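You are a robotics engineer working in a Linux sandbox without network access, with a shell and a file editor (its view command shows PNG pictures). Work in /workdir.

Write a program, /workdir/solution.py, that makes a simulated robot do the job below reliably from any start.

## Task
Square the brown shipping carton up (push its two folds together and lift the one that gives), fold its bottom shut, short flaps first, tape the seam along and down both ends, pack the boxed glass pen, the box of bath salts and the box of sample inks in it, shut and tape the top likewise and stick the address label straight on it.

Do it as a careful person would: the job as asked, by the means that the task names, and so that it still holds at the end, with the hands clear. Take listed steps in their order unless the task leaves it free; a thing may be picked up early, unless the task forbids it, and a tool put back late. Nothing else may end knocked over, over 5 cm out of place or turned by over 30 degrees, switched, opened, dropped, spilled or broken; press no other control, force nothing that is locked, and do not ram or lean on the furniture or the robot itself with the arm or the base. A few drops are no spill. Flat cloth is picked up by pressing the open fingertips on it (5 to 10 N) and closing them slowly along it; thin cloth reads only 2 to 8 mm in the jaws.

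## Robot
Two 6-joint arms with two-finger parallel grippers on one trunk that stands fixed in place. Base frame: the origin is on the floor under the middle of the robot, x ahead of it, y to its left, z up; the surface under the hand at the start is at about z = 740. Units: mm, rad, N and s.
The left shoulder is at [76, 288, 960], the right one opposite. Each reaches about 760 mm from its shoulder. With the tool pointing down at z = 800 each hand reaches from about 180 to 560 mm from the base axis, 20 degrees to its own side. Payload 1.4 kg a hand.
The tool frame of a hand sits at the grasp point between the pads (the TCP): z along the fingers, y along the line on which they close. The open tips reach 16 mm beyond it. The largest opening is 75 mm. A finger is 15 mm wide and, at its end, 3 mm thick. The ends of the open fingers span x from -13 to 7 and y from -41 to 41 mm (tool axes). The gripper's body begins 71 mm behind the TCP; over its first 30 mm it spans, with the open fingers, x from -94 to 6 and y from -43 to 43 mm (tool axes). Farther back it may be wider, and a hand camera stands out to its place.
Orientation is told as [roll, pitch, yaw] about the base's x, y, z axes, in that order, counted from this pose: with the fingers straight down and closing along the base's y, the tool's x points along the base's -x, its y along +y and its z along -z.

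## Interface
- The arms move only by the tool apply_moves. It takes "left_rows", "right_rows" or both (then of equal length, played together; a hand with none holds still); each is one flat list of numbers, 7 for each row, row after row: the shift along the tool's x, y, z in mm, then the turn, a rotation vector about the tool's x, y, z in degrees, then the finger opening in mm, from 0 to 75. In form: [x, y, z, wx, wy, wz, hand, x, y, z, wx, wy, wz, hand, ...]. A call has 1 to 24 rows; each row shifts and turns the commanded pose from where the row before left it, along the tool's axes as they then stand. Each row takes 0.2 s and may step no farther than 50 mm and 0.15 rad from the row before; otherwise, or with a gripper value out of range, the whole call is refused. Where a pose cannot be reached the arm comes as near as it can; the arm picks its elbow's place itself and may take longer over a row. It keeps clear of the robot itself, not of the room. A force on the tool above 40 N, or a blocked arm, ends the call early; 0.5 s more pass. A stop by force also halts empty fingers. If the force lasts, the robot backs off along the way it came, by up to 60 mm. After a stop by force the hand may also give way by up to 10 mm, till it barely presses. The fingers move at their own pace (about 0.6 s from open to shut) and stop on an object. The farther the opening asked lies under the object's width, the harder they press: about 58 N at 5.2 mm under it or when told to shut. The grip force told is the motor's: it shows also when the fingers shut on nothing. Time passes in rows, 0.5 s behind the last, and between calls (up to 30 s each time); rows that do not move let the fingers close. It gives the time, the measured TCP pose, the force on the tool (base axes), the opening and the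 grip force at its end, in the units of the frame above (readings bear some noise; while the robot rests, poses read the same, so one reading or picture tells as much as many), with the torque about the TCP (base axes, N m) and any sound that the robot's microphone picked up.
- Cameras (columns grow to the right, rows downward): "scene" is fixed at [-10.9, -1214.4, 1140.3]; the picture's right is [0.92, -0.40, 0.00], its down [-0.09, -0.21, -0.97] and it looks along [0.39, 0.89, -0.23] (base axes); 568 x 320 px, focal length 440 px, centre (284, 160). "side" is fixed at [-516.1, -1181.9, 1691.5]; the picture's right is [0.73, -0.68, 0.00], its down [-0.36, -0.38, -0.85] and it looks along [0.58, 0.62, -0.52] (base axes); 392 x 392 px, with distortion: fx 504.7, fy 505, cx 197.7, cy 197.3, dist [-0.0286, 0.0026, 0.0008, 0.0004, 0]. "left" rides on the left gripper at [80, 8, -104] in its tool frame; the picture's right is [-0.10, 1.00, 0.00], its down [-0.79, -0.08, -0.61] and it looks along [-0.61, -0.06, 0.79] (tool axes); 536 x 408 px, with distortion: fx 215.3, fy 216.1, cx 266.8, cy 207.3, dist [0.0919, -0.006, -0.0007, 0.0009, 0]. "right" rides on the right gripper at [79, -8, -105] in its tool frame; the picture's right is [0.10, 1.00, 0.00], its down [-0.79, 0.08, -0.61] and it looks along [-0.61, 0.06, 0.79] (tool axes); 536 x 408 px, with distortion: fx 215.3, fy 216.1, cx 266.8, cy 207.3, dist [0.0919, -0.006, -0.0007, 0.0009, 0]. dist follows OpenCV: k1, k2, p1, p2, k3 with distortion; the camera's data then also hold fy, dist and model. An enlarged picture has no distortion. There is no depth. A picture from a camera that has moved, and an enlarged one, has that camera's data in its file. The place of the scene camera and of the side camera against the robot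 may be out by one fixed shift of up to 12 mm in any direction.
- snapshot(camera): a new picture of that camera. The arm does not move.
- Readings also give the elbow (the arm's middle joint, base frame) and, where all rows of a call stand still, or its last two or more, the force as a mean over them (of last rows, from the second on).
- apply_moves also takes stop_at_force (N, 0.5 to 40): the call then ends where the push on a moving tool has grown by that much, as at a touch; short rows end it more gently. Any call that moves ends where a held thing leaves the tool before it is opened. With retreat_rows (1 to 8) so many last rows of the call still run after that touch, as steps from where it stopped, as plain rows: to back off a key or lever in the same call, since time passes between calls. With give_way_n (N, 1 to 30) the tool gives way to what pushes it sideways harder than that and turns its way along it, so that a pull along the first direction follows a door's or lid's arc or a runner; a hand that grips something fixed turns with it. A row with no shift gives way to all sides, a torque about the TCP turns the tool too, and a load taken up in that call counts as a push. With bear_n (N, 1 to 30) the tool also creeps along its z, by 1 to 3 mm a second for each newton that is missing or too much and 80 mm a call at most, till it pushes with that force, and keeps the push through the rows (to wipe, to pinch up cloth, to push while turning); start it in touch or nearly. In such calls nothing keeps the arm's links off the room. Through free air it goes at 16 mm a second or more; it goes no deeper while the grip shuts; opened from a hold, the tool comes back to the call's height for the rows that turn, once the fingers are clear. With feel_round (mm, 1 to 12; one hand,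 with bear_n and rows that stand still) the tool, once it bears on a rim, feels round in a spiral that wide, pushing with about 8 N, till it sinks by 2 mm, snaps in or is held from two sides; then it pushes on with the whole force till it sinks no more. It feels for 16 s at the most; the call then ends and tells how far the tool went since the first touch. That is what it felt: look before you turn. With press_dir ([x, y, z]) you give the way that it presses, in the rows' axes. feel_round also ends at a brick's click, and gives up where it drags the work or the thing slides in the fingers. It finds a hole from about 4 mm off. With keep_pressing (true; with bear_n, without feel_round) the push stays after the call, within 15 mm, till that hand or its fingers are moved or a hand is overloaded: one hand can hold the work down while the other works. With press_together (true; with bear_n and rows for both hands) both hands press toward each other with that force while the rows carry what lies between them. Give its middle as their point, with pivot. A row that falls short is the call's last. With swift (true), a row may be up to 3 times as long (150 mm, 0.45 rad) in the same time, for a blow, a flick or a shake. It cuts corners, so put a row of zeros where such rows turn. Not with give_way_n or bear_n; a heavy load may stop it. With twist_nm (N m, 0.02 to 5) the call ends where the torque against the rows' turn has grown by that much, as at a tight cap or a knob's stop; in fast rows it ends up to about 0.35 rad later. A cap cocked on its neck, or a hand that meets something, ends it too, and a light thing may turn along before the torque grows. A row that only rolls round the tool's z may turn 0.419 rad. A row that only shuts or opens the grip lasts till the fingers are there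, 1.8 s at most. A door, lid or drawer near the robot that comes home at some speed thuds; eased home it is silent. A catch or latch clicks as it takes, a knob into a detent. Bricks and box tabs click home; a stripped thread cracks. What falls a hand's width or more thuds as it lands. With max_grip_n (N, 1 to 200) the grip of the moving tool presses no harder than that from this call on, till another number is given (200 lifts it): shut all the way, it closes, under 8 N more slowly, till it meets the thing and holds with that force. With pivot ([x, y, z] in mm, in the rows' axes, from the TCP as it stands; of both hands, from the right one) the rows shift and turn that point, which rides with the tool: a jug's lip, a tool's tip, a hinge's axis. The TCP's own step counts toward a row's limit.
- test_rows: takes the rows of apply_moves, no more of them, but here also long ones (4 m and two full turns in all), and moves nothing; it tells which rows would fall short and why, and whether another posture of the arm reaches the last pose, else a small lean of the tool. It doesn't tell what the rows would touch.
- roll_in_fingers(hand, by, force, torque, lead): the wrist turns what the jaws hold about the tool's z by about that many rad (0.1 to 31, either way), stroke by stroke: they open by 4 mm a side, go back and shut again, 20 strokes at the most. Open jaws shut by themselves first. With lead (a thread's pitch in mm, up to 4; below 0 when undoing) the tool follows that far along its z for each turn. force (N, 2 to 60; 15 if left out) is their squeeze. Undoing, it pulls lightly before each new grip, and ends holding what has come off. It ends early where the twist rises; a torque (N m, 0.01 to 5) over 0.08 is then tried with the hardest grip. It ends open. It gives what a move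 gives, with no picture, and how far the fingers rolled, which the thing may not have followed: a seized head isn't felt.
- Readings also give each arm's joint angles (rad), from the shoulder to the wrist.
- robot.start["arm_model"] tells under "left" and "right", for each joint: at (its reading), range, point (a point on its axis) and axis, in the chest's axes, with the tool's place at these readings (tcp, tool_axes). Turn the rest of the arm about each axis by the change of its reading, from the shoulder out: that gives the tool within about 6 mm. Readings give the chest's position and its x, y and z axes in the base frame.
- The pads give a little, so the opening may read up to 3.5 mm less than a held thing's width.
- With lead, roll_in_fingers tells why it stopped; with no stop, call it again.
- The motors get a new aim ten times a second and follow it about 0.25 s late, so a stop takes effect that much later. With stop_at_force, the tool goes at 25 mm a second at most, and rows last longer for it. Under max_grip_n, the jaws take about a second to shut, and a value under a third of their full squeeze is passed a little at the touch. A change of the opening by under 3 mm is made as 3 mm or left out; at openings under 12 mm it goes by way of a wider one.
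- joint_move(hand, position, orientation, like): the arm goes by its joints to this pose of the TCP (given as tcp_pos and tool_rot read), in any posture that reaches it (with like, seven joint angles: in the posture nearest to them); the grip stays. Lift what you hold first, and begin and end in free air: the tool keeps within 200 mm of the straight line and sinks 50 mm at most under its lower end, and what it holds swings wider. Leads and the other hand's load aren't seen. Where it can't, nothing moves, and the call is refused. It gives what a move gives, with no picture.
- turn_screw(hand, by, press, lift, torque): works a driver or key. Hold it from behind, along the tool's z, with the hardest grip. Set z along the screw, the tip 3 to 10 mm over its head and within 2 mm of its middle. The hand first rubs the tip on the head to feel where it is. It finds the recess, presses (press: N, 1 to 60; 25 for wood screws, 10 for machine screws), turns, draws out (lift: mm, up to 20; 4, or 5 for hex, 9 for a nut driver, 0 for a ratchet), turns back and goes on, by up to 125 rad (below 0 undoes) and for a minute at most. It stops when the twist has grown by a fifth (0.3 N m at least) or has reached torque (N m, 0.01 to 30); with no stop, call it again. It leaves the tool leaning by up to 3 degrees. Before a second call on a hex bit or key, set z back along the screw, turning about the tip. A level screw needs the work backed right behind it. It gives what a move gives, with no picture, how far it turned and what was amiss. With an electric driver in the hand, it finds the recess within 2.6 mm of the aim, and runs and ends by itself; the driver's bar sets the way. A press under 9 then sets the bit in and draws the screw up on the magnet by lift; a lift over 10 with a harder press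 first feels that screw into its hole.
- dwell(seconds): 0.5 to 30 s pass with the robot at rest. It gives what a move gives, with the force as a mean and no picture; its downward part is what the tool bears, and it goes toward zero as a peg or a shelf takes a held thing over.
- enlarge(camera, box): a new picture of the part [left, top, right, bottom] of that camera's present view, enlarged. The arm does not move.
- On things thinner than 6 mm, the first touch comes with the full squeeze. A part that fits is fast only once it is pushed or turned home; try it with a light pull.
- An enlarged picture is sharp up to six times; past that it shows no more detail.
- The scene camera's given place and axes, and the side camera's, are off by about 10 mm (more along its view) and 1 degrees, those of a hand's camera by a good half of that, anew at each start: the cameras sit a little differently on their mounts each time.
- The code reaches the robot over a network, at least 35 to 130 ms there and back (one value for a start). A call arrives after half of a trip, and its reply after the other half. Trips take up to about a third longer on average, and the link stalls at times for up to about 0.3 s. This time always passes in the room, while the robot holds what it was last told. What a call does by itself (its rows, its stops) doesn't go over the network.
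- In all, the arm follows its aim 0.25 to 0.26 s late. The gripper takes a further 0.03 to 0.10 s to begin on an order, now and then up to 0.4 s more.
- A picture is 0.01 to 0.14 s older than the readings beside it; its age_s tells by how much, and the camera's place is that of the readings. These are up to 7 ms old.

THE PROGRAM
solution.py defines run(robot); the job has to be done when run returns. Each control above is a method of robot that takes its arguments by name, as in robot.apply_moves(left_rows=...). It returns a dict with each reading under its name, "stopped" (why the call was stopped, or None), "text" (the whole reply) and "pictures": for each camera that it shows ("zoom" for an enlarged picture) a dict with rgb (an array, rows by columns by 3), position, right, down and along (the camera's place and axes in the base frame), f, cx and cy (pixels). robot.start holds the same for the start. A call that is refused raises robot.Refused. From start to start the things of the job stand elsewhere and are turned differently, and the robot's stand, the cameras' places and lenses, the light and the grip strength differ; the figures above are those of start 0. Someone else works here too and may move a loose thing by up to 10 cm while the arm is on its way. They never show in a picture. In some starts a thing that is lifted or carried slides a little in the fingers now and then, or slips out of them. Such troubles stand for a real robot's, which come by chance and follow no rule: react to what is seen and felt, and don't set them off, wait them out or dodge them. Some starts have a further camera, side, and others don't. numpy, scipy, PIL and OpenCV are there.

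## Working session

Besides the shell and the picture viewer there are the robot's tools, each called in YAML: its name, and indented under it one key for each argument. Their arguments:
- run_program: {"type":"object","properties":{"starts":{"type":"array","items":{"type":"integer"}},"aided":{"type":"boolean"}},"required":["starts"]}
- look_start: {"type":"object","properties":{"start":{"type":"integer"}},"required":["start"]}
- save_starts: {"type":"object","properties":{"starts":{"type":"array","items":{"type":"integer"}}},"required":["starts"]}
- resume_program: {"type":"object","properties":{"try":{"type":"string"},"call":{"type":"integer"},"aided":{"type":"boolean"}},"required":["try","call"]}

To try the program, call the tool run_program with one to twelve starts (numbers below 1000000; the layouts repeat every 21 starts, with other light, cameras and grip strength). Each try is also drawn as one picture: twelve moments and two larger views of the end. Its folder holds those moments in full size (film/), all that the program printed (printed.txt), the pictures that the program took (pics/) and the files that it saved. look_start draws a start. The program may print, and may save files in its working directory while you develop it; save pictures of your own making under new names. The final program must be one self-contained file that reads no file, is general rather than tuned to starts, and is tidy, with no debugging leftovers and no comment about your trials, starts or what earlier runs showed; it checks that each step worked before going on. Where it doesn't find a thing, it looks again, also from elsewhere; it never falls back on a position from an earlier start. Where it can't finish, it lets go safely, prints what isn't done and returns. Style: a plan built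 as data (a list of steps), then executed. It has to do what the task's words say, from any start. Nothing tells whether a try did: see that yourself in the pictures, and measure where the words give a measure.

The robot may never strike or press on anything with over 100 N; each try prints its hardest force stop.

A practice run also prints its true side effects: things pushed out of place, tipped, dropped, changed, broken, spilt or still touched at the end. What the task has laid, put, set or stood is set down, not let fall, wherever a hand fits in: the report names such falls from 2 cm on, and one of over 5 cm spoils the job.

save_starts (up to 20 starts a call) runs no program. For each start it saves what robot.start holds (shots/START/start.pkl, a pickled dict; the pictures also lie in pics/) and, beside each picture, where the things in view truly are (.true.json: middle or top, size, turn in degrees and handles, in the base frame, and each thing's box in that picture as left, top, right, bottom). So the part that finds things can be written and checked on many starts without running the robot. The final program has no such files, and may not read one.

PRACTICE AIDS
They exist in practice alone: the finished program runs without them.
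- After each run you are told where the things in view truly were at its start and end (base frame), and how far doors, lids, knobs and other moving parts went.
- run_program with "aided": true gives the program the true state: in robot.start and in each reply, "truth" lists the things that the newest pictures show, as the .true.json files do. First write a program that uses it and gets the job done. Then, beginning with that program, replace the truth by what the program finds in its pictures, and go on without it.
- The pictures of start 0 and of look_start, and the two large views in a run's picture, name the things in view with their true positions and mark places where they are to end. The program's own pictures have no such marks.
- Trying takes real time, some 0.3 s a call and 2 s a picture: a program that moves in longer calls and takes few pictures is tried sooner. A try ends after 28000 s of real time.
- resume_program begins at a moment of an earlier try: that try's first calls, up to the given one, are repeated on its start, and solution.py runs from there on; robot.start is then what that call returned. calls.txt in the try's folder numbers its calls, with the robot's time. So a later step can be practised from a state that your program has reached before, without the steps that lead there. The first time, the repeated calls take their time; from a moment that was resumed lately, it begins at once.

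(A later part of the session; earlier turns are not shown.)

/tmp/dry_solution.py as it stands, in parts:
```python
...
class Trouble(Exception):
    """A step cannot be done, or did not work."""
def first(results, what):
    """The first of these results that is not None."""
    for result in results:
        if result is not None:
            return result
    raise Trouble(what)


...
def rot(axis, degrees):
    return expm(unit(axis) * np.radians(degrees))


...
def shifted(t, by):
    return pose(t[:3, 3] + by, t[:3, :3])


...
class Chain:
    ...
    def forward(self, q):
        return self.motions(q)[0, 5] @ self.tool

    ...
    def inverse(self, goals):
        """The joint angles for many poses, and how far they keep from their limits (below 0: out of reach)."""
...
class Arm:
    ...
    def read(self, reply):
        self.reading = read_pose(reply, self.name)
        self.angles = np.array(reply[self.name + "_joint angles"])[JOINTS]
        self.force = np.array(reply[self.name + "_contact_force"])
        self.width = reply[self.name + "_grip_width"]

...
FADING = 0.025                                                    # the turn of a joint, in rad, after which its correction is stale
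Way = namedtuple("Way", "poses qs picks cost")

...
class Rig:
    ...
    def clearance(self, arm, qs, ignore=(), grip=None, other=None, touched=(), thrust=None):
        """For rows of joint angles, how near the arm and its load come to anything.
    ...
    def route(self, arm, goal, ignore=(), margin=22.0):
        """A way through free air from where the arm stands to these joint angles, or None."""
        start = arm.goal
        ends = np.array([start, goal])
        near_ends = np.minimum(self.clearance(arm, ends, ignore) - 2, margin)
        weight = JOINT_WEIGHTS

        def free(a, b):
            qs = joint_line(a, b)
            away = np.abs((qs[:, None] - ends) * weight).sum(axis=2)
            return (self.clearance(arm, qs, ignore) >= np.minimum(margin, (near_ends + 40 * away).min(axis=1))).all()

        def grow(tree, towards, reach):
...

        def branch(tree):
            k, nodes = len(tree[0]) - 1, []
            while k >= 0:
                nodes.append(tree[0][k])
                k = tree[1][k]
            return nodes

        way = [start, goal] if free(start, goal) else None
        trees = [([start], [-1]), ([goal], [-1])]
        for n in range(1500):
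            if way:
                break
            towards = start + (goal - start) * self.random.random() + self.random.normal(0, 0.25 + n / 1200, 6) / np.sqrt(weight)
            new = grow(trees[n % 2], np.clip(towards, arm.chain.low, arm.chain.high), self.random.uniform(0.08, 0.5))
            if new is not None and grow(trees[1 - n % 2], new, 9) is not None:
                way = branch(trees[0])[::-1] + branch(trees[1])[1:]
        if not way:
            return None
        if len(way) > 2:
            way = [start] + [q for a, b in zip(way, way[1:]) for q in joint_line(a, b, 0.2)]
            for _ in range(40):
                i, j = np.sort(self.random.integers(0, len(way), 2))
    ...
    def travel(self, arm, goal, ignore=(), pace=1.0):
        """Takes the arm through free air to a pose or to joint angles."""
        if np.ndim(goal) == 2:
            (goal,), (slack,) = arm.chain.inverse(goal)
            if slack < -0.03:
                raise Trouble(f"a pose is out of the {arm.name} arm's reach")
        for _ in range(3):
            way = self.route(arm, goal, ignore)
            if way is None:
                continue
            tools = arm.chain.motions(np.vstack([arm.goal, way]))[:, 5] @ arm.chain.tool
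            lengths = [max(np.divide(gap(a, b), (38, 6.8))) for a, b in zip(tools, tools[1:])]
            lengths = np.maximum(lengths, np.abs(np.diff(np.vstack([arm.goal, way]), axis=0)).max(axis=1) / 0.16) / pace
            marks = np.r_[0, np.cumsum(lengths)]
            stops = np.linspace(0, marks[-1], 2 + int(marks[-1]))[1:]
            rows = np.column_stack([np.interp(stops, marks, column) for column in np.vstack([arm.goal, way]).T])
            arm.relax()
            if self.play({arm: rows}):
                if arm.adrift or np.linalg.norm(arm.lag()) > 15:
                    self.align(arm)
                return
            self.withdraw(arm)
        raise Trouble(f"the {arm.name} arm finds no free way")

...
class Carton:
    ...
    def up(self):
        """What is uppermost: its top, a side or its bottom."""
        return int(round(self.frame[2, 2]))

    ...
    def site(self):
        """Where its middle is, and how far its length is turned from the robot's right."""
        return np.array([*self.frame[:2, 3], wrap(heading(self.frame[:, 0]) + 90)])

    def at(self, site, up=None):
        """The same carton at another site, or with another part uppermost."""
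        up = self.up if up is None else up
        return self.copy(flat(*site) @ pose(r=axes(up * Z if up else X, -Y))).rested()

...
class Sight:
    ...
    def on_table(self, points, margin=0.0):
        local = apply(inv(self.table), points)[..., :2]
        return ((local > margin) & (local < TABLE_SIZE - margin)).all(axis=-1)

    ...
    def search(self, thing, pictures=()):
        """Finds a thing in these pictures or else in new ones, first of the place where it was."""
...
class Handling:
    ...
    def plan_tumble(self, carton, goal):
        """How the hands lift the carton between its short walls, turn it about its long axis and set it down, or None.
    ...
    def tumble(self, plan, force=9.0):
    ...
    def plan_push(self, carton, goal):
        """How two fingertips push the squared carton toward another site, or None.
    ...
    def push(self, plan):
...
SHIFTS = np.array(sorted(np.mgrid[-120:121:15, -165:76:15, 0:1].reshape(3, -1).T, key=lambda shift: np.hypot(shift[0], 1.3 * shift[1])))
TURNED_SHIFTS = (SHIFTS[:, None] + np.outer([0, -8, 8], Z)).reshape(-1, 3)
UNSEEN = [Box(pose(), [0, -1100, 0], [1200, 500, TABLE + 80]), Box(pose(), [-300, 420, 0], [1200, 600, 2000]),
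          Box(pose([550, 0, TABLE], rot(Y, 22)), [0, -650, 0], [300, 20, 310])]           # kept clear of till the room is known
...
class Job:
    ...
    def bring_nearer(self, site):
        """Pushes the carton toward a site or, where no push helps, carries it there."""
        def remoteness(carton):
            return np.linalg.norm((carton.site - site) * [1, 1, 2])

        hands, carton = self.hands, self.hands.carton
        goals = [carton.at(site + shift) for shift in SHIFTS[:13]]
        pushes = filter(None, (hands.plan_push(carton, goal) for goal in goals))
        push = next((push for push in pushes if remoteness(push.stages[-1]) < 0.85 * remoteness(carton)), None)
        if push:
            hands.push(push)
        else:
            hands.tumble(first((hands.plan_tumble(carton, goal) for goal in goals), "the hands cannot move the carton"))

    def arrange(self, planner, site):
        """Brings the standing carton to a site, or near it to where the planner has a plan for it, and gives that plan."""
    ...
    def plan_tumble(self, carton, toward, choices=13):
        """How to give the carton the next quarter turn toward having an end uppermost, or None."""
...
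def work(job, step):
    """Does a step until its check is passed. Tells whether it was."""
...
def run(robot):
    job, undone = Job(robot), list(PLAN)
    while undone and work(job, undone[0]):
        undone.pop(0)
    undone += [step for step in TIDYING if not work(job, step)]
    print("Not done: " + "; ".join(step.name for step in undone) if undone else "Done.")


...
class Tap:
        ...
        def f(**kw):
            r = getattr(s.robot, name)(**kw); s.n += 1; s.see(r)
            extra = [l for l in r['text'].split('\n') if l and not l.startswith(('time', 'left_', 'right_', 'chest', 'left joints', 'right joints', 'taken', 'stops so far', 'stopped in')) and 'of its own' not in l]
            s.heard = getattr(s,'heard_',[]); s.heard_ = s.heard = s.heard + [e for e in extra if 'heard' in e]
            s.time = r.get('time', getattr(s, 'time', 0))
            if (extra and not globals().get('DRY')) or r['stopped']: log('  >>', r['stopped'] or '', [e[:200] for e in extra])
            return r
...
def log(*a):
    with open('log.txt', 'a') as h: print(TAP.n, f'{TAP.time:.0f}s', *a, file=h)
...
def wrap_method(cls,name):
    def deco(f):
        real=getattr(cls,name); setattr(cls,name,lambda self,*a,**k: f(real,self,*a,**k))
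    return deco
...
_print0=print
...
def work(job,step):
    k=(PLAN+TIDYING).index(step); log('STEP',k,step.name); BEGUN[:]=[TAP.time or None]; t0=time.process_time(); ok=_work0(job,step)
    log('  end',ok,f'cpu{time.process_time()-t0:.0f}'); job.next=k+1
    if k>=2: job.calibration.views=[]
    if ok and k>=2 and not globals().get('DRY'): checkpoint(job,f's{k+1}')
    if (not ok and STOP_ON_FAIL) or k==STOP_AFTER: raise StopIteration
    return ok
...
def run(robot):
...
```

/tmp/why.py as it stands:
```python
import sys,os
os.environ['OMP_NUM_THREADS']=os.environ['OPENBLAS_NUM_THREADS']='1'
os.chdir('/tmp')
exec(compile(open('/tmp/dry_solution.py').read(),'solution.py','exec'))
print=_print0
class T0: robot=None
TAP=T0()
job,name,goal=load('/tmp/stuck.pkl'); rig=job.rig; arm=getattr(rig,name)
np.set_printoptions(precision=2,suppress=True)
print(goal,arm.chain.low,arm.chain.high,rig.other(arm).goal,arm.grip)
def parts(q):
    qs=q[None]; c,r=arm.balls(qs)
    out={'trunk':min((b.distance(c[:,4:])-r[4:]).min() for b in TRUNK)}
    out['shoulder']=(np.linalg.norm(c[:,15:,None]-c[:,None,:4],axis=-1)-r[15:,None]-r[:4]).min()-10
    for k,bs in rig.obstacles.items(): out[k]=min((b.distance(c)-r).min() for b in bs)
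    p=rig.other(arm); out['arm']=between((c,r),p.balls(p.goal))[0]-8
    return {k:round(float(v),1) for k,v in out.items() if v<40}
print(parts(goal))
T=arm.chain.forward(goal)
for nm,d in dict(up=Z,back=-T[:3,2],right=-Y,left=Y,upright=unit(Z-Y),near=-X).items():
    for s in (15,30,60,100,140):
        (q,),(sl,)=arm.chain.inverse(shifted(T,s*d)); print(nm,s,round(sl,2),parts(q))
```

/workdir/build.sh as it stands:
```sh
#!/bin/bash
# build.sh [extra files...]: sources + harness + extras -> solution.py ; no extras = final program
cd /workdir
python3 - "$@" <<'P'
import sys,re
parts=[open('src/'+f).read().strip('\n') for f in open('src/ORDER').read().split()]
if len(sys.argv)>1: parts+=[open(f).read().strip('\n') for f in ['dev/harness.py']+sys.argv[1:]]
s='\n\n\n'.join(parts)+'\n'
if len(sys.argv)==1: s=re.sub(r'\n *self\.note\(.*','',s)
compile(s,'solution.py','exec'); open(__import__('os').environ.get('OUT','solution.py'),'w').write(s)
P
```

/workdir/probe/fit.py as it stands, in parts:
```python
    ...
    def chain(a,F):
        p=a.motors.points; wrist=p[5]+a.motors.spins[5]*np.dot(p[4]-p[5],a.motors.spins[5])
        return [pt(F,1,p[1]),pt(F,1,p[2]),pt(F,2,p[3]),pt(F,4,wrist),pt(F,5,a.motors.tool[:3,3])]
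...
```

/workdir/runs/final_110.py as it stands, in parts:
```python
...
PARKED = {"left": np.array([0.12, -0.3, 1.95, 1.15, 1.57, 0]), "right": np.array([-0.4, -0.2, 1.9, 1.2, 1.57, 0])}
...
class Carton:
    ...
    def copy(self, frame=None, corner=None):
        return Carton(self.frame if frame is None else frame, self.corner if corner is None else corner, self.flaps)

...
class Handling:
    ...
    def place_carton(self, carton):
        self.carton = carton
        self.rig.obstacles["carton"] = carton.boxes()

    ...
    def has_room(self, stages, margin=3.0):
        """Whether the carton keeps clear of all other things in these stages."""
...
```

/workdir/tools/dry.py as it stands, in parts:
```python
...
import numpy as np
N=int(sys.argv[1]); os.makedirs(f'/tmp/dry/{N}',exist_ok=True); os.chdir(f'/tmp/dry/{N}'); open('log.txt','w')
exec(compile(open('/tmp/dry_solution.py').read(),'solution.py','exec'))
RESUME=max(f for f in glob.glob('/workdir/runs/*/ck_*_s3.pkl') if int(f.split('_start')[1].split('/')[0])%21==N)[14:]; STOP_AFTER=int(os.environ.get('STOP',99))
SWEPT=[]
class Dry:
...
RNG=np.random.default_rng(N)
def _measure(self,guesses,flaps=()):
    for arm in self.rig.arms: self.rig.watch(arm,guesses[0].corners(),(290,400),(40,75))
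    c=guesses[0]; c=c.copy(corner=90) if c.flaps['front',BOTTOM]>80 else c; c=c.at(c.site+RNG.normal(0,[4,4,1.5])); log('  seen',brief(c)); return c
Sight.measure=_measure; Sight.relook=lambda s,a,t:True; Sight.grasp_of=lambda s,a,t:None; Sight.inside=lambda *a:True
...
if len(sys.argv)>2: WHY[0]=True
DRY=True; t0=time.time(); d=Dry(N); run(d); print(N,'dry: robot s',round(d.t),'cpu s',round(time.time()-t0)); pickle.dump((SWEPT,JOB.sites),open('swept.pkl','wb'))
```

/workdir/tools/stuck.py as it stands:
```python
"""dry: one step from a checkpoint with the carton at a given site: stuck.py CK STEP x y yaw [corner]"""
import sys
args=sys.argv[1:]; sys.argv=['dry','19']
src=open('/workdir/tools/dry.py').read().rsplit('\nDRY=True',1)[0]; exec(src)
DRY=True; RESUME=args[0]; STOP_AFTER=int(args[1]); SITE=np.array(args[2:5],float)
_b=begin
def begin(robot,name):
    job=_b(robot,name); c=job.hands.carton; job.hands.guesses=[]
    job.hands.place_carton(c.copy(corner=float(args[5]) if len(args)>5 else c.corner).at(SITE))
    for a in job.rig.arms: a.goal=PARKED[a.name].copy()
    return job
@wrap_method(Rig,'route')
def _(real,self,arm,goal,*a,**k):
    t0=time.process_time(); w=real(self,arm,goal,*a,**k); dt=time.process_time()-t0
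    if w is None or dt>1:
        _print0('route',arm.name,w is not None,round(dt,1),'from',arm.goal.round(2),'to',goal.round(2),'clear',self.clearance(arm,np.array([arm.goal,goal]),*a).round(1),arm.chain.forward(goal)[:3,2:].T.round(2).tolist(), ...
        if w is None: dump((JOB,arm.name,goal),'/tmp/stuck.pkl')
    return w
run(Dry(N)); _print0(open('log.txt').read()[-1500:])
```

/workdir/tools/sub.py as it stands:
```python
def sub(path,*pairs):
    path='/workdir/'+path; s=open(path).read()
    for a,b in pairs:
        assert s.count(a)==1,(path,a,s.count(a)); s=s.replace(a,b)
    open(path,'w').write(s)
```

```bash
cd /workdir && grep -n "class Trouble" -A4 src/*.py; grep -n "route(" src/*.py dev/*.py tools/*.py | head; grep -n "^def first" -A10 src/*.py; cat src/carrying.py src/packing.py
```

```text
src/kin.py:28:class Trouble(Exception):
src/kin.py-29-    """A step cannot be done, or did not work."""
src/kin.py-30-
src/kin.py-31-
src/kin.py-32-def first(results, what):
src/rig.py:297:    def route(self, arm, goal, ignore=(), margin=22.0):
src/rig.py:353:            way = self.route(arm, goal, ignore)
src/kin.py:32:def first(results, what):
src/kin.py-33-    """The first of these results that is not None."""
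src/kin.py-34-    for result in results:
src/kin.py-35-        if result is not None:
src/kin.py-36-            return result
src/kin.py-37-    raise Trouble(what)
src/kin.py-38-
src/kin.py-39-
src/kin.py-40-def unit(v):
src/kin.py-41-    v = np.asarray(v, float)
src/kin.py-42-    return v / np.linalg.norm(v, axis=-1, keepdims=True)
# ----------------------------------------------------------------------------------------------------------------------
# Taking things and setting them down
# ----------------------------------------------------------------------------------------------------------------------

HOVER = 60 * Z


def load_of(thing, grasp):
    return dict(held=moved(inv(grasp), thing.balls()), middle=inv(grasp)[:3, 3], weight=thing.weight, thickness=thing.width)


class Carrying:
    """Takes things and sets them down."""

    def __init__(self, rig, sight):
        self.rig, self.sight, self.loads, self.lost = rig, sight, {}, []

    def rate(self, arm, thing, frames, grasps, spare=16):
        """For each frame of the thing and each grasp, how awkward it is to take it there or to set it down."""
        tools = np.reshape(frames, (-1, 1, 4, 4)) @ np.reshape(grasps, (-1, 4, 4))
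        costs, other = np.zeros(tools.shape[:2]), self.rig.other(arm)
        scene = dict(ignore=(thing.name, "table", "arm"), grip=min(thing.width + spare, 75), touched=[TABLE_TOP, other.hand_box(PARKED[other.name], 12)])
        for above in (0 * Z, HOVER):
            qs, slack = arm.chain.inverse(pose(above) @ tools)
            free = np.full(len(qs), -1.0)
            if (slack > 0).any():
                free[slack > 0] = self.rig.clearance(arm, qs[slack > 0], **scene)
            costs += np.where(free > 2, 60 * np.maximum(0.3 - slack, 0) ** 2 + 0.01 * np.maximum(25 - free, 0) ** 2, np.inf).reshape(costs.shape)
        return costs

    def room_at(self, thing, frames):
        """For frames of a thing, how far it would be from all others; below 0 where it would not lie safely on the table."""
        balls, frames = thing.balls(), np.array(frames)
        centres = balls[:, :3] @ frames[:, :3, :3].transpose(0, 2, 1) + frames[:, None, :3, 3]
        room = np.min([(box.distance(centres) - balls[:, 3]).min(axis=1) for box in self.rig.besides(thing.name) + TRUNK], axis=0)
        return np.where(self.sight.on_table(frames[:, :3, 3], 40) & (self.sight.on_table(centres, 5).mean(axis=1) > 0.75), room, -50)

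    def plan_move(self, arm, thing, grasps, grasp_costs, spots, spot_costs):
        """The best grasp with which to take the thing to one of these spots, and that spot; or None."""
        here = self.rate(arm, thing, thing.frame, grasps)[0] + grasp_costs
        usable = np.argsort(here)[:min(np.isfinite(here).sum(), 16)]
        room, spots = self.room_at(thing, spots), np.array(spots)
        spot_costs = np.where(room > 10, spot_costs + 0.005 * np.maximum(45 - room, 0) ** 2, np.inf)
        free = np.argsort(spot_costs)[:min(np.isfinite(spot_costs).sum(), 600)]
        if not len(usable) or not len(free):
            return None
        costs = self.rate(arm, thing, spots[free], np.array(grasps)[usable]) + here[usable] + spot_costs[free, None]
        spot, grasp = np.unravel_index(costs.argmin(), costs.shape)
        return (grasps[usable[grasp]], spots[free[spot]]) if np.isfinite(costs.min()) else None

    def hover(self, arm, thing, grasp):
        """Takes the open hand over the thing, and follows it till two looks agree on where it lies."""
        rig = self.rig
        for _ in range(5):
            spare = first((spare if np.isfinite(self.rate(arm, thing, thing.frame, grasp, spare)) else None for spare in (34, 24, 16)),
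                          f"the {thing.name} no longer lies as the grasp needs it")
            rig.fingers({arm: min(thing.width + spare, 75)})
            rig.travel(arm, pose(HOVER) @ thing.frame @ grasp)
            rig.settle(arm)
            if self.sight.relook(arm, thing):
                return
        raise Trouble(f"the {thing.name} does not stay where it is seen")

    def take(self, arm, thing, grasp):
        rig = self.rig
        rig.park(rig.other(arm))
        self.hover(arm, thing, grasp)
        at, opening = thing.frame @ grasp, arm.grip
        thing.home = thing.frame if thing.home is None else thing.home
        rig.straight({arm: [shifted(at, 0.7 * HOVER), shifted(at, 12 * Z)]}, step=15)
        if rig.settle(arm):
            rig.straight({arm: at}, rows=2)
            rig.settle(arm, within=1.5)
            rig.fingers({arm: 0}, max_grip_n=thing.squeeze)
        if arm.grip or not -5 < arm.width + 1 - thing.width < 5 + 25 * abs(at[2, 1]):
            rig.fingers({arm: opening}, max_grip_n=200)
            rig.straight({arm: shifted(at, HOVER)})
            self.sight.relook(arm, thing)
            raise Trouble(f"the hand has missed the {thing.name}")
        self.hold(arm, thing, inv(thing.frame) @ arm.tool)
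        thing.seen_grasp = None
        thing.seen_grasp = self.sight.grasp_of(arm, thing)
        rig.straight({arm: shifted(at, HOVER)}, step=12)

    def hold(self, arm, thing, grasp):
        self.loads[arm], thing.grasp = thing, grasp
        self.rig.obstacles.pop(thing.name, None)
        vars(arm).update(load_of(thing, grasp))

    def regard(self, arm):
        """Looks whether the load has slid in the fingers, and tells so."""
        thing = self.loads[arm]
        seen = None if thing.seen_grasp is None else self.sight.grasp_of(arm, thing)
        if seen is None or np.less(gap(seen, thing.seen_grasp), (2.5, 1.5)).all():
            return False
        self.hold(arm, thing, thing.grasp @ inv(thing.seen_grasp) @ seen)
        thing.seen_grasp = seen
        return True

    def let_go(self, arm, spare):
        arm.unload()
        arm.relax()
        self.rig.fingers({arm: min(self.loads.pop(arm).width + spare, 75)}, max_grip_n=200)

    def set_down(self, arm, frame):
        rig, thing = self.rig, self.loads[arm]
        rig.travel(arm, pose(HOVER) @ frame @ thing.grasp)
        self.regard(arm)
        at = frame @ thing.grasp
        rig.straight({arm: [shifted(at, 0.8 * HOVER), shifted(at, 8 * Z)]}, step=15)
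        rig.settle(arm)
        rig.straight({arm: at}, {arm: -(thing.weight + 1) * Z}, rows=4, at=arm.middle)
        self.let_go(arm, 20)
        self.sight.place(thing, frame)
        rig.straight({arm: shifted(at, HOVER)}, step=15)
        self.sight.relook(arm, thing)

    def move(self, arm, thing, *choices):
        """Takes a thing to one of many spots, and tells whether it can. The choices are the arguments of plan_move."""
        plan = self.plan_move(arm, thing, *choices)
        if plan:
            self.take(arm, thing, plan[0])
            self.set_down(arm, plan[1])
        return bool(plan)

    def plan_drag(self, arm, thing, grasps, grasp_costs):
        """The way of the fingertips that drag a box by its top to where the hand can take it, or None."""
        shifts = np.mgrid[-150:61:30, -120:121:30, 0:1].reshape(3, -1).T
        frames = np.array([shifted(thing.frame, shift) for shift in shifts])
        costs = (self.rate(arm, thing, frames, grasps, 34) + grasp_costs).min(axis=1) + np.linalg.norm(shifts, axis=1) / 20
        for k in np.argsort(costs)[:np.isfinite(costs).sum()]:
            stages = [thing.frame, *line([thing.frame, frames[k]])]
            room, tops = self.room_at(thing, stages), [apply(stage, thing.size / 2 * Z) for stage in stages]
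            points = np.array([tops[0] + 25 * Z, *tops, tops[-1] + 25 * Z])
            way = room.min() >= min(room[0], 3) and self.rig.plan(arm, **fingertip_layers(points, np.tile(Z, (len(points), 1)), 40),
                                                                  grip=0, ignore=(thing.name, "arm"), room=3)
            if way:
                return way
        return None

    def drag(self, arm, thing, grasps, grasp_costs):
        rig = self.rig
        rig.park(rig.other(arm))
        self.sight.inspect(arm, thing)
        way = first([self.plan_drag(arm, thing, grasps, grasp_costs)], f"the hand cannot get at the {thing.name}")
        shift = way.poses[-1, :3, 3] - way.poses[0, :3, 3]
        rig.fingers({arm: 0})
        rig.travel(arm, way.qs[0])
        rig.settle(arm)
        rig.straight({arm: way.poses[[1, 1]]}, {arm: [0 * Z, -4 * Z]}, rows=3)
        rig.straight({arm: way.poses[2:-1]}, {arm: 2 * unit(shift + 1e-6) - 4 * Z}, step=8)
        self.sight.place(thing, shifted(thing.frame, shift))
        rig.straight({arm: way.poses[-2:]}, rows=3)
        self.sight.inspect(arm, thing)

    def recover(self):
        """Backs the hands off. Sets down what they hold where they took it, and finds what has slipped out of them."""
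        rig = self.rig
        rig.call("dwell", seconds=1)
        for arm, thing in list(self.loads.items()):
            if arm.has_lost_load():
                self.let_go(arm, 75)
                self.lost.append(thing)
                thing.frame = thing.lying(*arm.tool[:2, 3], 0)
        for arm in rig.arms:
            rig.withdraw(arm)
        for arm, thing in list(self.loads.items()):
            self.set_down(arm, thing.frame)
        while self.lost:
            self.sight.search(self.lost[0])
            self.lost.pop(0)
# ----------------------------------------------------------------------------------------------------------------------
# Packing
# ----------------------------------------------------------------------------------------------------------------------

Seat = namedtuple("Seat", "across above turned leans off_centre depth")
SEATS = {"pen": Seat(48, 0, 0, [20, 23], -4, 7), "bath salts": Seat(-15, 0, 0, [2, 4, 6], -4, 9), "inks": Seat(-15, 40, 90, [0, 4], 13, 6)}
Descent = namedtuple("Descent", "way end")


def floor_of(carton):
    """The frame on the upright carton's floor, with x along it to the robot's right."""
    return seam_of(carton) @ pose(-Z * (HEIGHT - BOARD))


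def packing_grasps(thing):
    return [box_grasp(thing, flipped, 0, 0, *SEATS[thing.name][-2:]) for flipped in (False, True)]


class Packing:
    """The right hand lowers the goods into the carton."""

    def __init__(self, rig, carrying):
        self.rig, self.carrying = rig, carrying

    def plan(self, carton, thing, grasp, give=8):
        """How the hand takes a thing down between the open flaps to its seat, or None. The flaps may give by so many mm.

        A leaning box is set on its near edge, and settles when it is let go."""
        arm, seat, floor, best = self.rig.right, SEATS[thing.name], floor_of(carton), None
        walls = [box for name, box in carton.panels().items() if name[-1] != BOTTOM]
        places, leans = np.mgrid[-45:46:7.5, -10:36:5].reshape(2, -1)
        heights = np.linspace(235, seat.above + 110, 5)
        for flip, lean in product((0, 180), seat.leans):
            end = pose([0, seat.across, seat.above + thing.size[2] / 2], rot(Z, seat.turned + flip))
            leaning = turn([0, seat.across - thing.span(end, Y) / 2, seat.above], X, lean) @ end @ grasp
            layers = [poses_of(np.column_stack([np.full(len(places), leaning[0, 3]), places, np.full(len(places), height)]),
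                               spun(X, np.radians(leans - lean)) @ leaning[:3, :3]) for height in heights]
            layers += [np.tile(shifted(leaning, above * (Z - Y * np.tan(np.radians(lean)))), (len(places), 1, 1)) for above in (44, 0)]
            with arm.supposing(**load_of(thing, grasp), link_balls=arm.link_balls + [0, 0, 0, 11]):
                way = self.rig.plan(arm, floor @ np.array(layers), lean / 12, touched=[walls] * len(layers), grip=thing.width + 6, room=-give,
                                    ignore=("carton", "table", "arm", *SEATS))
            if way and (best is None or way.cost < best.way.cost):
                best = Descent(way, floor @ end)
        return best

    def lower(self, carton, thing):
        """Takes a thing down to its seat and the hand out again. One that slips out on the way down is left where it comes to lie."""
        rig, arm, no_way = self.rig, self.rig.right, f"the hand finds no way into the carton with the {thing.name}"
        rig.travel(arm, first([self.plan(carton, thing, thing.grasp, 14)], no_way).way.qs[0])
        self.carrying.regard(arm)
        way, end = first([self.plan(carton, thing, thing.grasp, 14)], no_way)
        rig.travel(arm, way.qs[0])
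        rig.settle(arm)
        try:
            rig.straight({arm: [*way.poses[1:-1], blend(way.poses[-2], way.poses[-1], 0.8)]}, step=12, degrees=3)
            self.note("lowered")
            seated = rig.settle(arm)
            if seated:
                rig.straight({arm: way.poses[-1]}, {arm: -(thing.weight + 0.5) * Z}, rows=3, at=arm.middle)
        except Trouble:
            rig.call("dwell", seconds=1)
            seated = arm.has_lost_load()
        if seated:
            self.carrying.let_go(arm, 10)
            thing.frame = end
        rig.straight({arm: [*(at for at in way.poses[-2:0:-1] if at[2, 3] > arm.target[2, 3]), way.poses[0]]}, step=15, degrees=4)
        if not seated:
            raise Trouble(f"something is in the way of the {thing.name}")
```

```bash
cd /workdir && grep -n "pace" src/*.py; grep -n "travel(.*ignore\|travel(.*, \[\|travel(.*, (" src/*.py
python3 - <<'E'
exec(open('/workdir/tools/sub.py').read())
sub('src/kin.py',('''    """A step cannot be done, or did not work."""
''','''    """A step cannot be done, or did not work."""


class NoWay(Trouble):
    """An arm cannot get through free air to where it is wanted."""
'''))
sub('src/rig.py',
('''Way = namedtuple(''','''MARGINS = (22, 15, 10)                                            # mm that ways through free air keep clear, as many as may be
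Way = namedtuple('''),
('def route(self, arm, goal, ignore=(), margin=22.0):','def route(self, arm, goal, ignore, margin):'),
('''        def branch(tree):
''','''        def lifted(tree):
            tool = arm.chain.forward(self.random.choice(tree[0]))
            return arm.chain.inverse(shifted(tool, self.random.normal(60 * Z, [12, 12, 30])))[0][0]

        def branch(tree):
'''),
('''            new = grow(trees[n % 2], np.clip''','''            if n % 10 >= 8:
                towards = lifted(trees[n % 2])
            new = grow(trees[n % 2], np.clip'''),
('''            way = self.route(arm, goal, ignore)
            if way is None:
                continue
''','''            for margin in MARGINS:
                way = self.route(arm, goal, ignore, margin)
                if way is not None:
                    break
            else:
                break
'''),
('''            marks = np.r_[0, np.cumsum(lengths)]
''','''            marks = np.r_[0, np.cumsum(lengths)] * MARGINS[0] / margin
'''),
('"""Takes the arm through free air to a pose or to joint angles."""','"""Takes the arm through free air to a pose or to joint angles, the more slowly the narrower its way is."""'),
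('raise Trouble(f"the {arm.name} arm finds no free way")','raise NoWay(f"the {arm.name} arm finds no free way")'))
sub('src/job.py',
('''"""Pushes the carton toward a site or, where no push helps, carries it there."""''','''"""Pushes the carton toward a site or, where no push helps or the hands cannot get to it, carries it there."""'''),
('''        if push:
            hands.push(push)
        else:
            hands.tumble(first(''','''        if push:
            with suppress(NoWay):
                hands.push(push)
                return
        hands.tumble(first('''))
E
sed -n '/def travel/,/def park/p' src/rig.py; sed -n '/def bring_nearer/,/def arrange/p' src/job.py
OUT=/tmp/dry_solution.py ./build.sh dev/aid.py
cat > /tmp/why2.py <<'E'
exec(open('/tmp/why.py').read().split('print(goal')[0])
for margin in MARGINS:
    res=[]
    for seed in range(8):
        rig.random=np.random.default_rng(seed); t=time.process_time(); w=rig.route(arm,goal,(),margin); res.append((w is not None and len(w),round(time.process_time()-t,1)))
    print(margin,res)
E
python3 /tmp/why2.py
```

```text
src/arm.py:113:        links += [(2, crook + s * (p[3] - crook), radius) for s, radius in zip(np.linspace(0, 1, 6), (70, 70, 56, 38, 38, 38))]
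src/handling.py:78:    angles = np.linspace(start, creasing.last, 2 + int((creasing.last - start) / 18))
src/handling.py:274:        for place in [*np.linspace(0, last, int(last * parts) + 1), *[last] * hold]:
src/handling.py:375:        places, backs = np.linspace(0, place, 200), {}
src/handling.py:379:            backs[arm] = [max(places[passed <= angle], default=0) for angle in np.linspace(passed[-1], resting - 6, 5)[1:]]
src/job.py:166:        """For frames of a thing, by how many mm it reaches into the space that the hands need round the carton, with some to spare."""
src/job.py:168:        space = Box(pose(), [-500, ys.min() - 330, 0], [xs.max() + 180, ys.max() + 300, 2000])
src/job.py:170:        return np.maximum((balls[:, 3] + spare - space.distance(centres)).max(axis=1), 0)
src/job.py:293:            sites = [*np.linspace(landing, stand, int(np.linalg.norm(landing - stand) / 20), False), *stand + SHIFTS[:choices]]
src/kin.py:175:        return np.linspace(*self.corners()[BOX_EDGES.T], 13).reshape(-1, 3)
src/kin.py:187:        spans = [np.linspace(-1, 1, int(np.ceil(h / radius))) * (h - radius) if h > radius else [0.0] for h in self.half]
src/label.py:32:        places = [(50, 20), *((x, 0) for x in np.linspace(50, -50, 6))]
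src/packing.py:32:        heights = np.linspace(235, seat.above + 110, 5)
src/rig.py:13:    return np.linspace(a, b, 2 + int(np.abs(b - a).max() / step))[1:]
src/rig.py:346:    def travel(self, arm, goal, ignore=(), pace=1.0):
src/rig.py:358:            lengths = np.maximum(lengths, np.abs(np.diff(np.vstack([arm.goal, way]), axis=0)).max(axis=1) / 0.16) / pace
src/rig.py:360:            stops = np.linspace(0, marks[-1], 2 + int(marks[-1]))[1:]
src/sight.py:12:    points = frames[:, None] @ np.array([[off, y, 0, 1] for off in offs for y in np.linspace(0, length, 60)])[..., None]
src/sight.py:127:    rim = [[x, 0, FLAP] for x in np.linspace(6 - half, half - 6, 14)] + [[x, 0, z] for x in (-half, half) for z in np.linspace(30, FLAP - 4, 7)]
src/sight.py:156:        points = np.array([[x, y, TABLE + 20] for x in np.linspace(*xs, 4) for y in np.linspace(*ys, 4)])
src/sight.py:259:        stations = np.array([[x, 0, 0] for x in np.linspace(-0.92, 0.92, 11) * end] + [[x, 0, -z] for x in (-end, end) for z in (12, 20, 28)])
src/rig.py:346:    def travel(self, arm, goal, ignore=(), pace=1.0):
    def travel(self, arm, goal, ignore=(), pace=1.0):
        """Takes the arm through free air to a pose or to joint angles, the more slowly the narrower its way is."""
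        if np.ndim(goal) == 2:
            (goal,), (slack,) = arm.chain.inverse(goal)
            if slack < -0.03:
                raise Trouble(f"a pose is out of the {arm.name} arm's reach")
        for _ in range(3):
            for margin in MARGINS:
                way = self.route(arm, goal, ignore, margin)
                if way is not None:
                    break
            else:
                break
            tools = arm.chain.motions(np.vstack([arm.goal, way]))[:, 5] @ arm.chain.tool
            lengths = [max(np.divide(gap(a, b), (38, 6.8))) for a, b in zip(tools, tools[1:])]
            lengths = np.maximum(lengths, np.abs(np.diff(np.vstack([arm.goal, way]), axis=0)).max(axis=1) / 0.16) / pace
            marks = np.r_[0, np.cumsum(lengths)] * MARGINS[0] / margin
            stops = np.linspace(0, marks[-1], 2 + int(marks[-1]))[1:]
            rows = np.column_stack([np.interp(stops, marks, column) for column in np.vstack([arm.goal, way]).T])
            arm.relax()
            if self.play({arm: rows}):
                if arm.adrift or np.linalg.norm(arm.lag()) > 15:
                    self.align(arm)
                return
            self.withdraw(arm)
        raise NoWay(f"the {arm.name} arm finds no free way")

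    def park(self, arm):
    def bring_nearer(self, site):
        """Pushes the carton toward a site or, where no push helps or the hands cannot get to it, carries it there."""
        def remoteness(carton):
            return np.linalg.norm((carton.site - site) * [1, 1, 2])

        hands, carton = self.hands, self.hands.carton
        goals = [carton.at(site + shift) for shift in SHIFTS[:13]]
        pushes = filter(None, (hands.plan_push(carton, goal) for goal in goals))
        push = next((push for push in pushes if remoteness(push.stages[-1]) < 0.85 * remoteness(carton)), None)
        if push:
            with suppress(NoWay):
                hands.push(push)
                return
        hands.tumble(first((hands.plan_tumble(carton, goal) for goal in goals), "the hands cannot move the carton"))

    def arrange(self, planner, site):
22 [(111, 1.5), (96, 1.0), (90, 1.2), (104, 2.5), (102, 0.6), (False, 5.9), (102, 0.8), (105, 3.4)]
15 [(94, 0.6), (105, 0.3), (86, 0.6), (92, 0.3), (86, 0.2), (97, 2.1), (79, 0.2), (102, 0.9)]
10 [(81, 0.2), (100, 0.2), (86, 0.1), (85, 0.2), (79, 0.2), (72, 0.2), (79, 0.2), (78, 0.2)]
```

```bash
cd /workdir && python3 - <<'E'
exec(open('/workdir/tools/sub.py').read())
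sub('src/rig.py',
('def travel(self, arm, goal, ignore=(), pace=1.0):','def travel(self, arm, goal):'),
('self.route(arm, goal, ignore, margin)\n','self.route(arm, goal, margin)\n'),
('def route(self, arm, goal, ignore, margin):','def route(self, arm, goal, margin):'),
('self.clearance(arm, ends, ignore)','self.clearance(arm, ends)'),
('(self.clearance(arm, qs, ignore) >=','(self.clearance(arm, qs) >='),
(' / 0.16) / pace',' / 0.16)'))
E
grep -n "travel(" src/*.py | grep -v "def travel" | cut -c1-140
cat > tools/stress.py <<'E'
"""dry run with a random checkpoint of a layout, more noise; prints troubles and hard routes: stress.py LAYOUT SEED"""
import sys
L,SEED=map(int,sys.argv[1:3]); sys.argv=['dry',str(L)]
src=open('/workdir/tools/dry.py').read().rsplit('\nDRY=True',1)[0].replace("/tmp/dry/{N}","/tmp/dry/{N}_%d"%SEED).replace('[4,4,1.5]','[6,6,2.2]'); exec(src)
DRY=True; RNG=np.random.default_rng(1000*L+SEED)
cks=sorted(f for f in glob.glob('/workdir/runs/*/ck_*_s3.pkl') if int(f.split('_start')[1].split('/')[0])%21==N)[-3:]
RESUME=cks[-1-SEED%len(cks)][14:]
_b=begin
def begin(robot,name):
    job=_b(robot,name); job.rig.random=np.random.default_rng(SEED); return job
@wrap_method(Rig,'route')
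def _(real,self,arm,goal,*a):
    w=real(self,arm,goal,*a)
    if w is None: _print0('  no route',a,arm.name,'step',JOB.next,'clear',self.clearance(arm,np.array([arm.goal,goal])).round(1),'>'.join([f.name for f in traceback.extract_stack() if f.name not in('_','<lambda>')][-6:-1]))
    return w
t0=time.time(); d=Dry(N); run(d); _print0(L,SEED,RESUME[:13],'robot s',round(d.t),'cpu s',round(time.time()-t0))
E
OUT=/tmp/dry_solution.py ./build.sh dev/aid.py; mkdir -p /tmp/stress
(for n in $(seq 0 20); do echo $n 1; done | xargs -P 2 -L 1 sh -c 'timeout 700 python3 tools/stress.py $0 $1 > /tmp/stress/$0_$1.txt 2>&1'; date) ; for n in $(seq 0 20); do uniq -c /tmp/stress/${n}_1.txt | cut -c5-170; done
```

```text
src/carrying.py:58:            rig.travel(arm, pose(HOVER) @ thing.frame @ grasp)
src/carrying.py:107:        rig.travel(arm, pose(HOVER) @ frame @ thing.grasp)
src/carrying.py:148:        rig.travel(arm, way.qs[0])
src/job.py:80:                    rig.travel(arm, view)
src/job.py:361:            rig.travel(rig.right, strip.start)
src/packing.py:49:        rig.travel(arm, first([self.plan(carton, thing, thing.grasp, 14)], no_way).way.qs[0])
src/packing.py:52:        rig.travel(arm, way.qs[0])
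src/rig.py:95:                self.travel(arm, q)
src/rig.py:384:            self.travel(arm, PARKED[arm.name])
src/rig.py:396:                    self.travel(arm, goals[arm])
src/rig.py:400:            self.travel(arm, goals[arm])
Still running in the background as job /tmp/bash_jobs.1000/c51582f83266 (pid 8402).
```

```bash
tail -n +12 /tmp/bash_jobs.1000/c51582f83266/stdout
```

```text
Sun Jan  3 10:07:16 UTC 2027
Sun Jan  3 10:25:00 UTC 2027
  1 Done.
  1 0 1 101_start105/ robot s 1128 cpu s 75
  1 Done.
  1 1 1 084_start22/c robot s 1173 cpu s 54
  1 Done.
  1 2 1 103_start128/ robot s 1165 cpu s 108
  1 Done.
  1 3 1 086_start24/c robot s 1159 cpu s 60
  1 Done.
  1 4 1 086_start25/c robot s 1104 cpu s 68
  1 Done.
  1 5 1 103_start131/ robot s 1154 cpu s 73
  1 Done.
  1 6 1 087_start27/c robot s 1094 cpu s 59
  1 Done.
  1 7 1 101_start112/ robot s 1184 cpu s 71
  1 Done.
  1 8 1 082_start8/ck robot s 1127 cpu s 61
  1 Done.
  1 9 1 087_start30/c robot s 1144 cpu s 77
  1 Done.
  1 10 1 087_start31/c robot s 1178 cpu s 95
  1 Done.
  1 11 1 106_start200/ robot s 1135 cpu s 60
  1 Done.
  1 12 1 105_start201/ robot s 1221 cpu s 81
  1 Done.
  1 13 1 084_start13/c robot s 1169 cpu s 62
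  1 Done.
  1 14 1 085_start35/c robot s 1118 cpu s 74
  1 Done.
  1 15 1 101_start99/c robot s 1271 cpu s 226
  1 Done.
  1 16 1 084_start16/c robot s 1158 cpu s 56
  1 Done.
  1 17 1 103_start143/ robot s 1220 cpu s 140
  1 Done.
  1 18 1 086_start39/c robot s 1102 cpu s 66
  5 fold the long flaps of the bottom: the hands cannot move the carton
  1 stopped after step 11
  1 19 1 101_start124/ robot s 273 cpu s 289
  1 Done.
  1 20 1 105_start209/ robot s 1099 cpu s 78
```

```bash
cd /workdir && grep -v "cpu[0-9]*$" /tmp/dry/19_1/log.txt | tail -32 | cut -c1-220; grep -h "sites\|table" /tmp/dry/19_1/log.txt runs/101_start124/log.txt | cut -c1-220
```

```text
47 0s   sites {1: [420, -180, 3], -1: [430, -185, 3], 0: [320.0, -230.0, 3.0]} {1: 40, -1: 40} {1: [330.0, -285.0, -5.0], -1: [325.0, -215.0, -5.0]} [ 420 -180    3]
47 0s STEP 4 move the goods out of the way
47 0s   take left pen [248.  150.4] 101 tool z [0.0, 0.0, -1.0]
56 13s   put [270. 275.] 90
61 19s   take left inks [352.3 -24.2] 170 tool z [0.17, -0.03, -0.98]
68 29s   put [510. 300.] -90
73 38s STEP 5 lay the tape gun ready
73 38s   take right tape gun [ 393.1 -642.3] 11 tool z [0.49, 0.09, -0.87]
82 51s   put [ 300. -740.] 12
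87 58s STEP 6 slide the flat carton to its site
91 64s   poor view right 0.9 ((290, 400), (40, 75))
91 64s   seen [382.7, -297.2, -15.4] up0.00 c2.0 [0,0,0,0] [0,0,0,0]
99 79s   poor view left 0.9 ((290, 400), (40, 75))
101 81s   poor view right 0.94 ((290, 400), (40, 75))
101 81s   seen [314.4, -305.1, 1.1] up0.00 c2.0 [0,0,0,0] [0,0,0,0]
101 81s STEP 7 push the carton's folds together
118 129s   seen [320.5, -257.4, -2.7] up0.00 c65.0 [0,0,0,0] [0,0,0,0]
118 129s STEP 8 square the carton
134 175s   poor view right 0.83 ((290, 400), (40, 75))
134 175s   seen [329.3, -222.0, -1.1] up0.00 c93.0 [0,0,0,0] [0,0,0,0]
134 175s STEP 9 stand the carton bottom up
145 206s   poor view left 0.92 ((290, 400), (40, 75))
147 210s   seen [435.2, -173.0, 4.3] up-1.00 c90.0 [0,0,0,0] [0,0,0,0]
147 210s STEP 10 fold the short flaps of the bottom
187 259s   seen [449.1, -164.0, 4.2] up-1.00 c90.0 [0,89,0,89] [0,0,0,0]
187 259s STEP 11 fold the long flaps of the bottom
187 259s PRINT fold the long flaps of the bottom: the hands cannot move the carton @ fold_long_flaps>arrange>bring_nearer>first
192 262s PRINT fold the long flaps of the bottom: the hands cannot move the carton @ fold_long_flaps>arrange>bring_nearer>first
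197 265s PRINT fold the long flaps of the bottom: the hands cannot move the carton @ fold_long_flaps>arrange>bring_nearer>first
202 268s PRINT fold the long flaps of the bottom: the hands cannot move the carton @ fold_long_flaps>arrange>bring_nearer>first
207 270s PRINT fold the long flaps of the bottom: the hands cannot move the carton @ fold_long_flaps>arrange>bring_nearer>first
212 273s PRINT stopped after step 11 @ run><lambda>>work
47 0s   sites {1: [420, -180, 3], -1: [430, -185, 3], 0: [320.0, -230.0, 3.0]} {1: 40, -1: 40} {1: [330.0, -285.0, -5.0], -1: [325.0, -215.0, -5.0]} [ 420 -180    3]
39 85s STEP 2 find the table and the things on it
47 96s   table [ 188. -955.] 0.0 board [ 748.3 -329.8]
47 96s   sites {1: [420, -180, 3], -1: [430, -185, 3], 0: [320.0, -230.0, 3.0]} {1: 40, -1: 40} {1: [330.0, -285.0, -5.0], -1: [325.0, -215.0, -5.0]} [ 420 -180    3]
```

```bash
cd /workdir && python3 - <<'E'
s=open('src/job.py').read()
a=s.index('    def bring_nearer(self, site):'); b=s.index('    def arrange(self, planner, site):')
s=s[:a]+'''    def plan_nearing(self, carton, site):
        """A push that brings the carton nearer to a site, or None."""
        def remoteness(carton):
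            return np.linalg.norm((carton.site - site) * [1, 1, 2])

        pushes = filter(None, (self.hands.plan_push(carton, carton.at(site + shift)) for shift in SHIFTS[:13]))
        return next((push for push in pushes if remoteness(push.stages[-1]) < 0.85 * remoteness(carton)), None)

    def plan_detour(self, carton, site):
        """A push aside after which another one brings the carton nearer to a site, or None."""
        asides = sorted(carton.site + DETOURS, key=lambda aside: np.linalg.norm(aside - site))
        pushes = filter(None, (self.hands.plan_push(carton, carton.at(aside)) for aside in asides if self.sight.on_table(aside, 65)))
        return next((push for push in pushes if self.plan_nearing(push.stages[-1], site)), None)

    def bring_nearer(self, site):
        """Pushes the carton toward a site. Where that cannot be done, carries it there or else pushes it aside first."""
        hands, carton = self.hands, self.hands.carton
        push = self.plan_nearing(carton, site)
        if push:
            with suppress(NoWay):
                hands.push(push)
                return
        carry = next(filter(None, (hands.plan_tumble(carton, carton.at(site + shift)) for shift in SHIFTS[:13])), None)
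        if carry:
            hands.tumble(carry)
        else:
            hands.push(first([self.plan_detour(carton, site)], "the hands cannot move the carton"))

'''+s[b:]
s=s.replace('''UNSEEN = [''','''DETOURS = np.array([rot(Z, bearing) @ X * length for length in (25, 45) for bearing in range(0, 360, 45)])
UNSEEN = [''',1)
open('src/job.py','w').write(s)
E
grep -n "def on_table" -A5 src/sight.py
OUT=/tmp/dry_solution.py ./build.sh dev/aid.py
(python3 tools/stuck.py '101_start124/ck_*_s11*' 11 449 -164 4.2 90 | grep -v "cpu0" | cut -c1-200)
```

```text
146:    def on_table(self, points, margin=0.0):
147-        local = apply(inv(self.table), points)[..., :2]
148-        return ((local > margin) & (local < TABLE_SIZE - margin)).all(axis=-1)
149-
150-    def place(self, thing, frame):
151-        thing.frame = frame
stopped after step 11
232 0s STEP 11 fold the long flaps of the bottom
244 22s   poor view left 0.93 ((290, 400), (40, 75))
246 25s   seen [448.7, -176.3, 4.8] up-1.00 c90.0 [-1,88,1,88] [-1,1,2,2]
261 53s   seen [451.9, -187.3, 37.8] up-1.00 c90.0 [-1,88,1,88] [-1,1,2,2]
315 117s   seen [454.2, -189.5, 38.8] up-1.00 c90.0 [54,88,54,88] [-1,1,2,2]
315 117s   end True cpu8
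315 117s PRINT stopped after step 11 @ run><lambda>>work
```

```bash
cd /workdir
cat > tools/stress2.py <<'E'
"""dry: one step from a random checkpoint with the carton displaced: stress2.py SEED"""
import sys
SEED=int(sys.argv[1]); sys.argv=['dry','19']
src=open('/workdir/tools/dry.py').read().rsplit('\nDRY=True',1)[0].replace("/tmp/dry/{N}","/tmp/dry/s2_%d"%SEED); exec(src)
DRY=True; RNG=np.random.default_rng(SEED)
STOP_AFTER=int(RNG.choice([8,9,10,11,12,13,13,14,15,17,18,19,20]))
L=int(RNG.choice([19,19,19,17,17,15,15,2,10,0,12,*range(21)]))
cks=sorted(f for f in glob.glob(f'/workdir/runs/10[1-7]*/ck_*_s{STOP_AFTER}.pkl') if int(f.split('_start')[1].split('/')[0])%21==L)
if not cks: sys.exit()
RESUME=cks[RNG.integers(len(cks))][14:]
_b=begin; INFO=[]
def begin(robot,name):
    job=_b(robot,name); c=job.hands.guesses[0] if job.hands.guesses else job.hands.carton; job.hands.guesses=[]
    for _ in range(30):
        d=RNG.uniform(-1,1,3)*[28,28,9]; there=c.at(c.site+d)
        if job.hands.has_room([there]) and job.sight.on_table(there.frame[:3,3],60): break
    job.hands.place_carton(there); INFO.append((there.site.round().tolist(),d.round().tolist()))
    for a in job.rig.arms: a.goal=PARKED[a.name].copy()
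    return job
@wrap_method(Rig,'route')
def _(real,self,arm,goal,*a):
    w=real(self,arm,goal,*a)
    if w is None: _print0('  no route',a,arm.name,'clear',self.clearance(arm,np.array([arm.goal,goal])).round(1),'>'.join([f.name for f in traceback.extract_stack() if f.name not in('_','<lambda>')][-6:-1]),flush=True)
    return w
_w=work; OK=[]
def _work0(job,step,real=_work0): OK.append(real(job,step)); return OK[-1]
t0=time.time(); d=Dry(N); run(d); _print0('CASE',SEED,'L',L,'step',STOP_AFTER,RESUME[:12],*INFO[0],OK,'robot',round(d.t),'cpu',round(time.time()-t0))
E
mkdir -p /tmp/stress2; timeout 570 sh -c 'seq 0 139 | xargs -P 2 -L 1 sh -c "timeout 150 python3 -u tools/stress2.py \$0 > /tmp/stress2/\$0.txt 2>&1"'
cat > /tmp/rep2.sh <<'E'
cd /tmp/stress2; echo "cases $(grep -l CASE *.txt | wc -l) ok $(grep -l '\[True\]' *.txt | wc -l)"
for f in $(ls *.txt | sort -n); do if [ -s $f ] && [ $(grep -v "^stopped after" $f | grep -vc '\[True\]') -gt 0 ]; then echo "== $f"; grep -v "^stopped after" $f | uniq -c | cut -c5-190; fi; done
E
sh /tmp/rep2.sh
```

```text
cases 125 ok 125
== 26.txt
  1   no route (22,) left clear [56.3  4.4] bring_nearer>push>work_along>go_to>gather
  1   no route (15,) left clear [56.3  4.4] bring_nearer>push>work_along>go_to>gather
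  1   no route (10,) left clear [56.3  4.4] bring_nearer>push>work_along>go_to>gather
  1   no route (22,) right clear [9.2 4.4] bring_nearer>push>work_along>go_to>gather
  1   no route (15,) right clear [9.2 4.4] bring_nearer>push>work_along>go_to>gather
  1   no route (10,) right clear [9.2 4.4] bring_nearer>push>work_along>go_to>gather
  1   no route (22,) right clear [24.3 11.8] bring_nearer>push>work_along>go_to>gather
  1   no route (15,) right clear [24.3 11.8] bring_nearer>push>work_along>go_to>gather
  1 CASE 26 L 4 step 19 106_start214 [433.0, -190.0, 46.0] [-15.0, -24.0, 4.0] [True] robot 151 cpu 35
== 81.txt
  4 square the carton: the hands cannot reach the carton's folds
  1 CASE 81 L 2 step 8 101_start107 [376.0, -238.0, 2.0] [23.0, 6.0, -1.0] [True] robot 64 cpu 1
```

```bash
cd /workdir && rm /tmp/stress2/*; timeout 575 sh -c 'seq 140 339 | xargs -P 2 -L 1 sh -c "timeout 150 python3 -u tools/stress2.py \$0 > /tmp/stress2/\$0.txt 2>&1"'; sh /tmp/rep2.sh
```

```text
cases 180 ok 178
== 142.txt
  5 square the carton: the hands cannot reach the carton's folds
  1 CASE 142 L 19 step 8 103_start145 [358.0, -226.0, 6.0] [8.0, 26.0, 5.0] [False] robot 14 cpu 0
== 301.txt
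  1 fold the long flaps of the bottom: the left arm cannot follow its way
  1 CASE 301 L 1 step 11 105_start211 [414.0, -178.0, 9.0] [-17.0, -9.0, 8.0] [True] robot 90 cpu 6
== 339.txt
  5 square the carton: the hands cannot reach the carton's folds
  1 CASE 339 L 0 step 8 103_start126 [401.0, -195.0, -2.0] [24.0, 20.0, -6.0] [False] robot 14 cpu 0
```

```bash
cd /workdir && python3 - <<'E'
import glob,re,numpy as np
out=[]
for f in sorted(glob.glob('runs/*/log.txt')):
    if int(f.split('/')[1][:3])<84: continue
    step=None; seen={}
    for l in open(f):
        m=re.search(r'STEP (\d+)',l)
        if m: step=int(m[1])
        m=re.search(r' true \[(.*?)\] up(\S+) c(\S+)',l)
        if m and step in(6,7,8):
            x,y,yaw=map(float,m[1].split(',')); c=float(m[3]); a=np.radians(yaw-90); k=75*np.cos(np.radians(c))
            seen.setdefault(step,[]).append([x-k*np.cos(a),y-k*np.sin(a),yaw,c])
    if 6 in seen and 7 in seen:
        flat=[s for s in seen[6]+seen[7] if s[3]<8][-1]
        out.append((f.split('/')[1],np.subtract(seen[7][-1],flat)[:3].round(1),len(seen[7]),len(seen.get(8,[]))))
d=np.array([o[1] for o in out]); print(len(d),d.mean(0).round(1),d.std(0).round(1),d.min(0),d.max(0))
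for o in out:
    if np.abs(o[1]).max()>9 or o[3]>1: print(o)
E
```

```text
64 [ 1.  -0.7 -0.3] [1.6 2.3 1. ] [-2.1 -8.  -4.4] [6.6 3.1 0.9]
('101_start99', array([ 4.2,  1.3, -0.8]), 1, 3)
('107_start220', array([ 0.8, -5.3,  0.6]), 1, 2)
```

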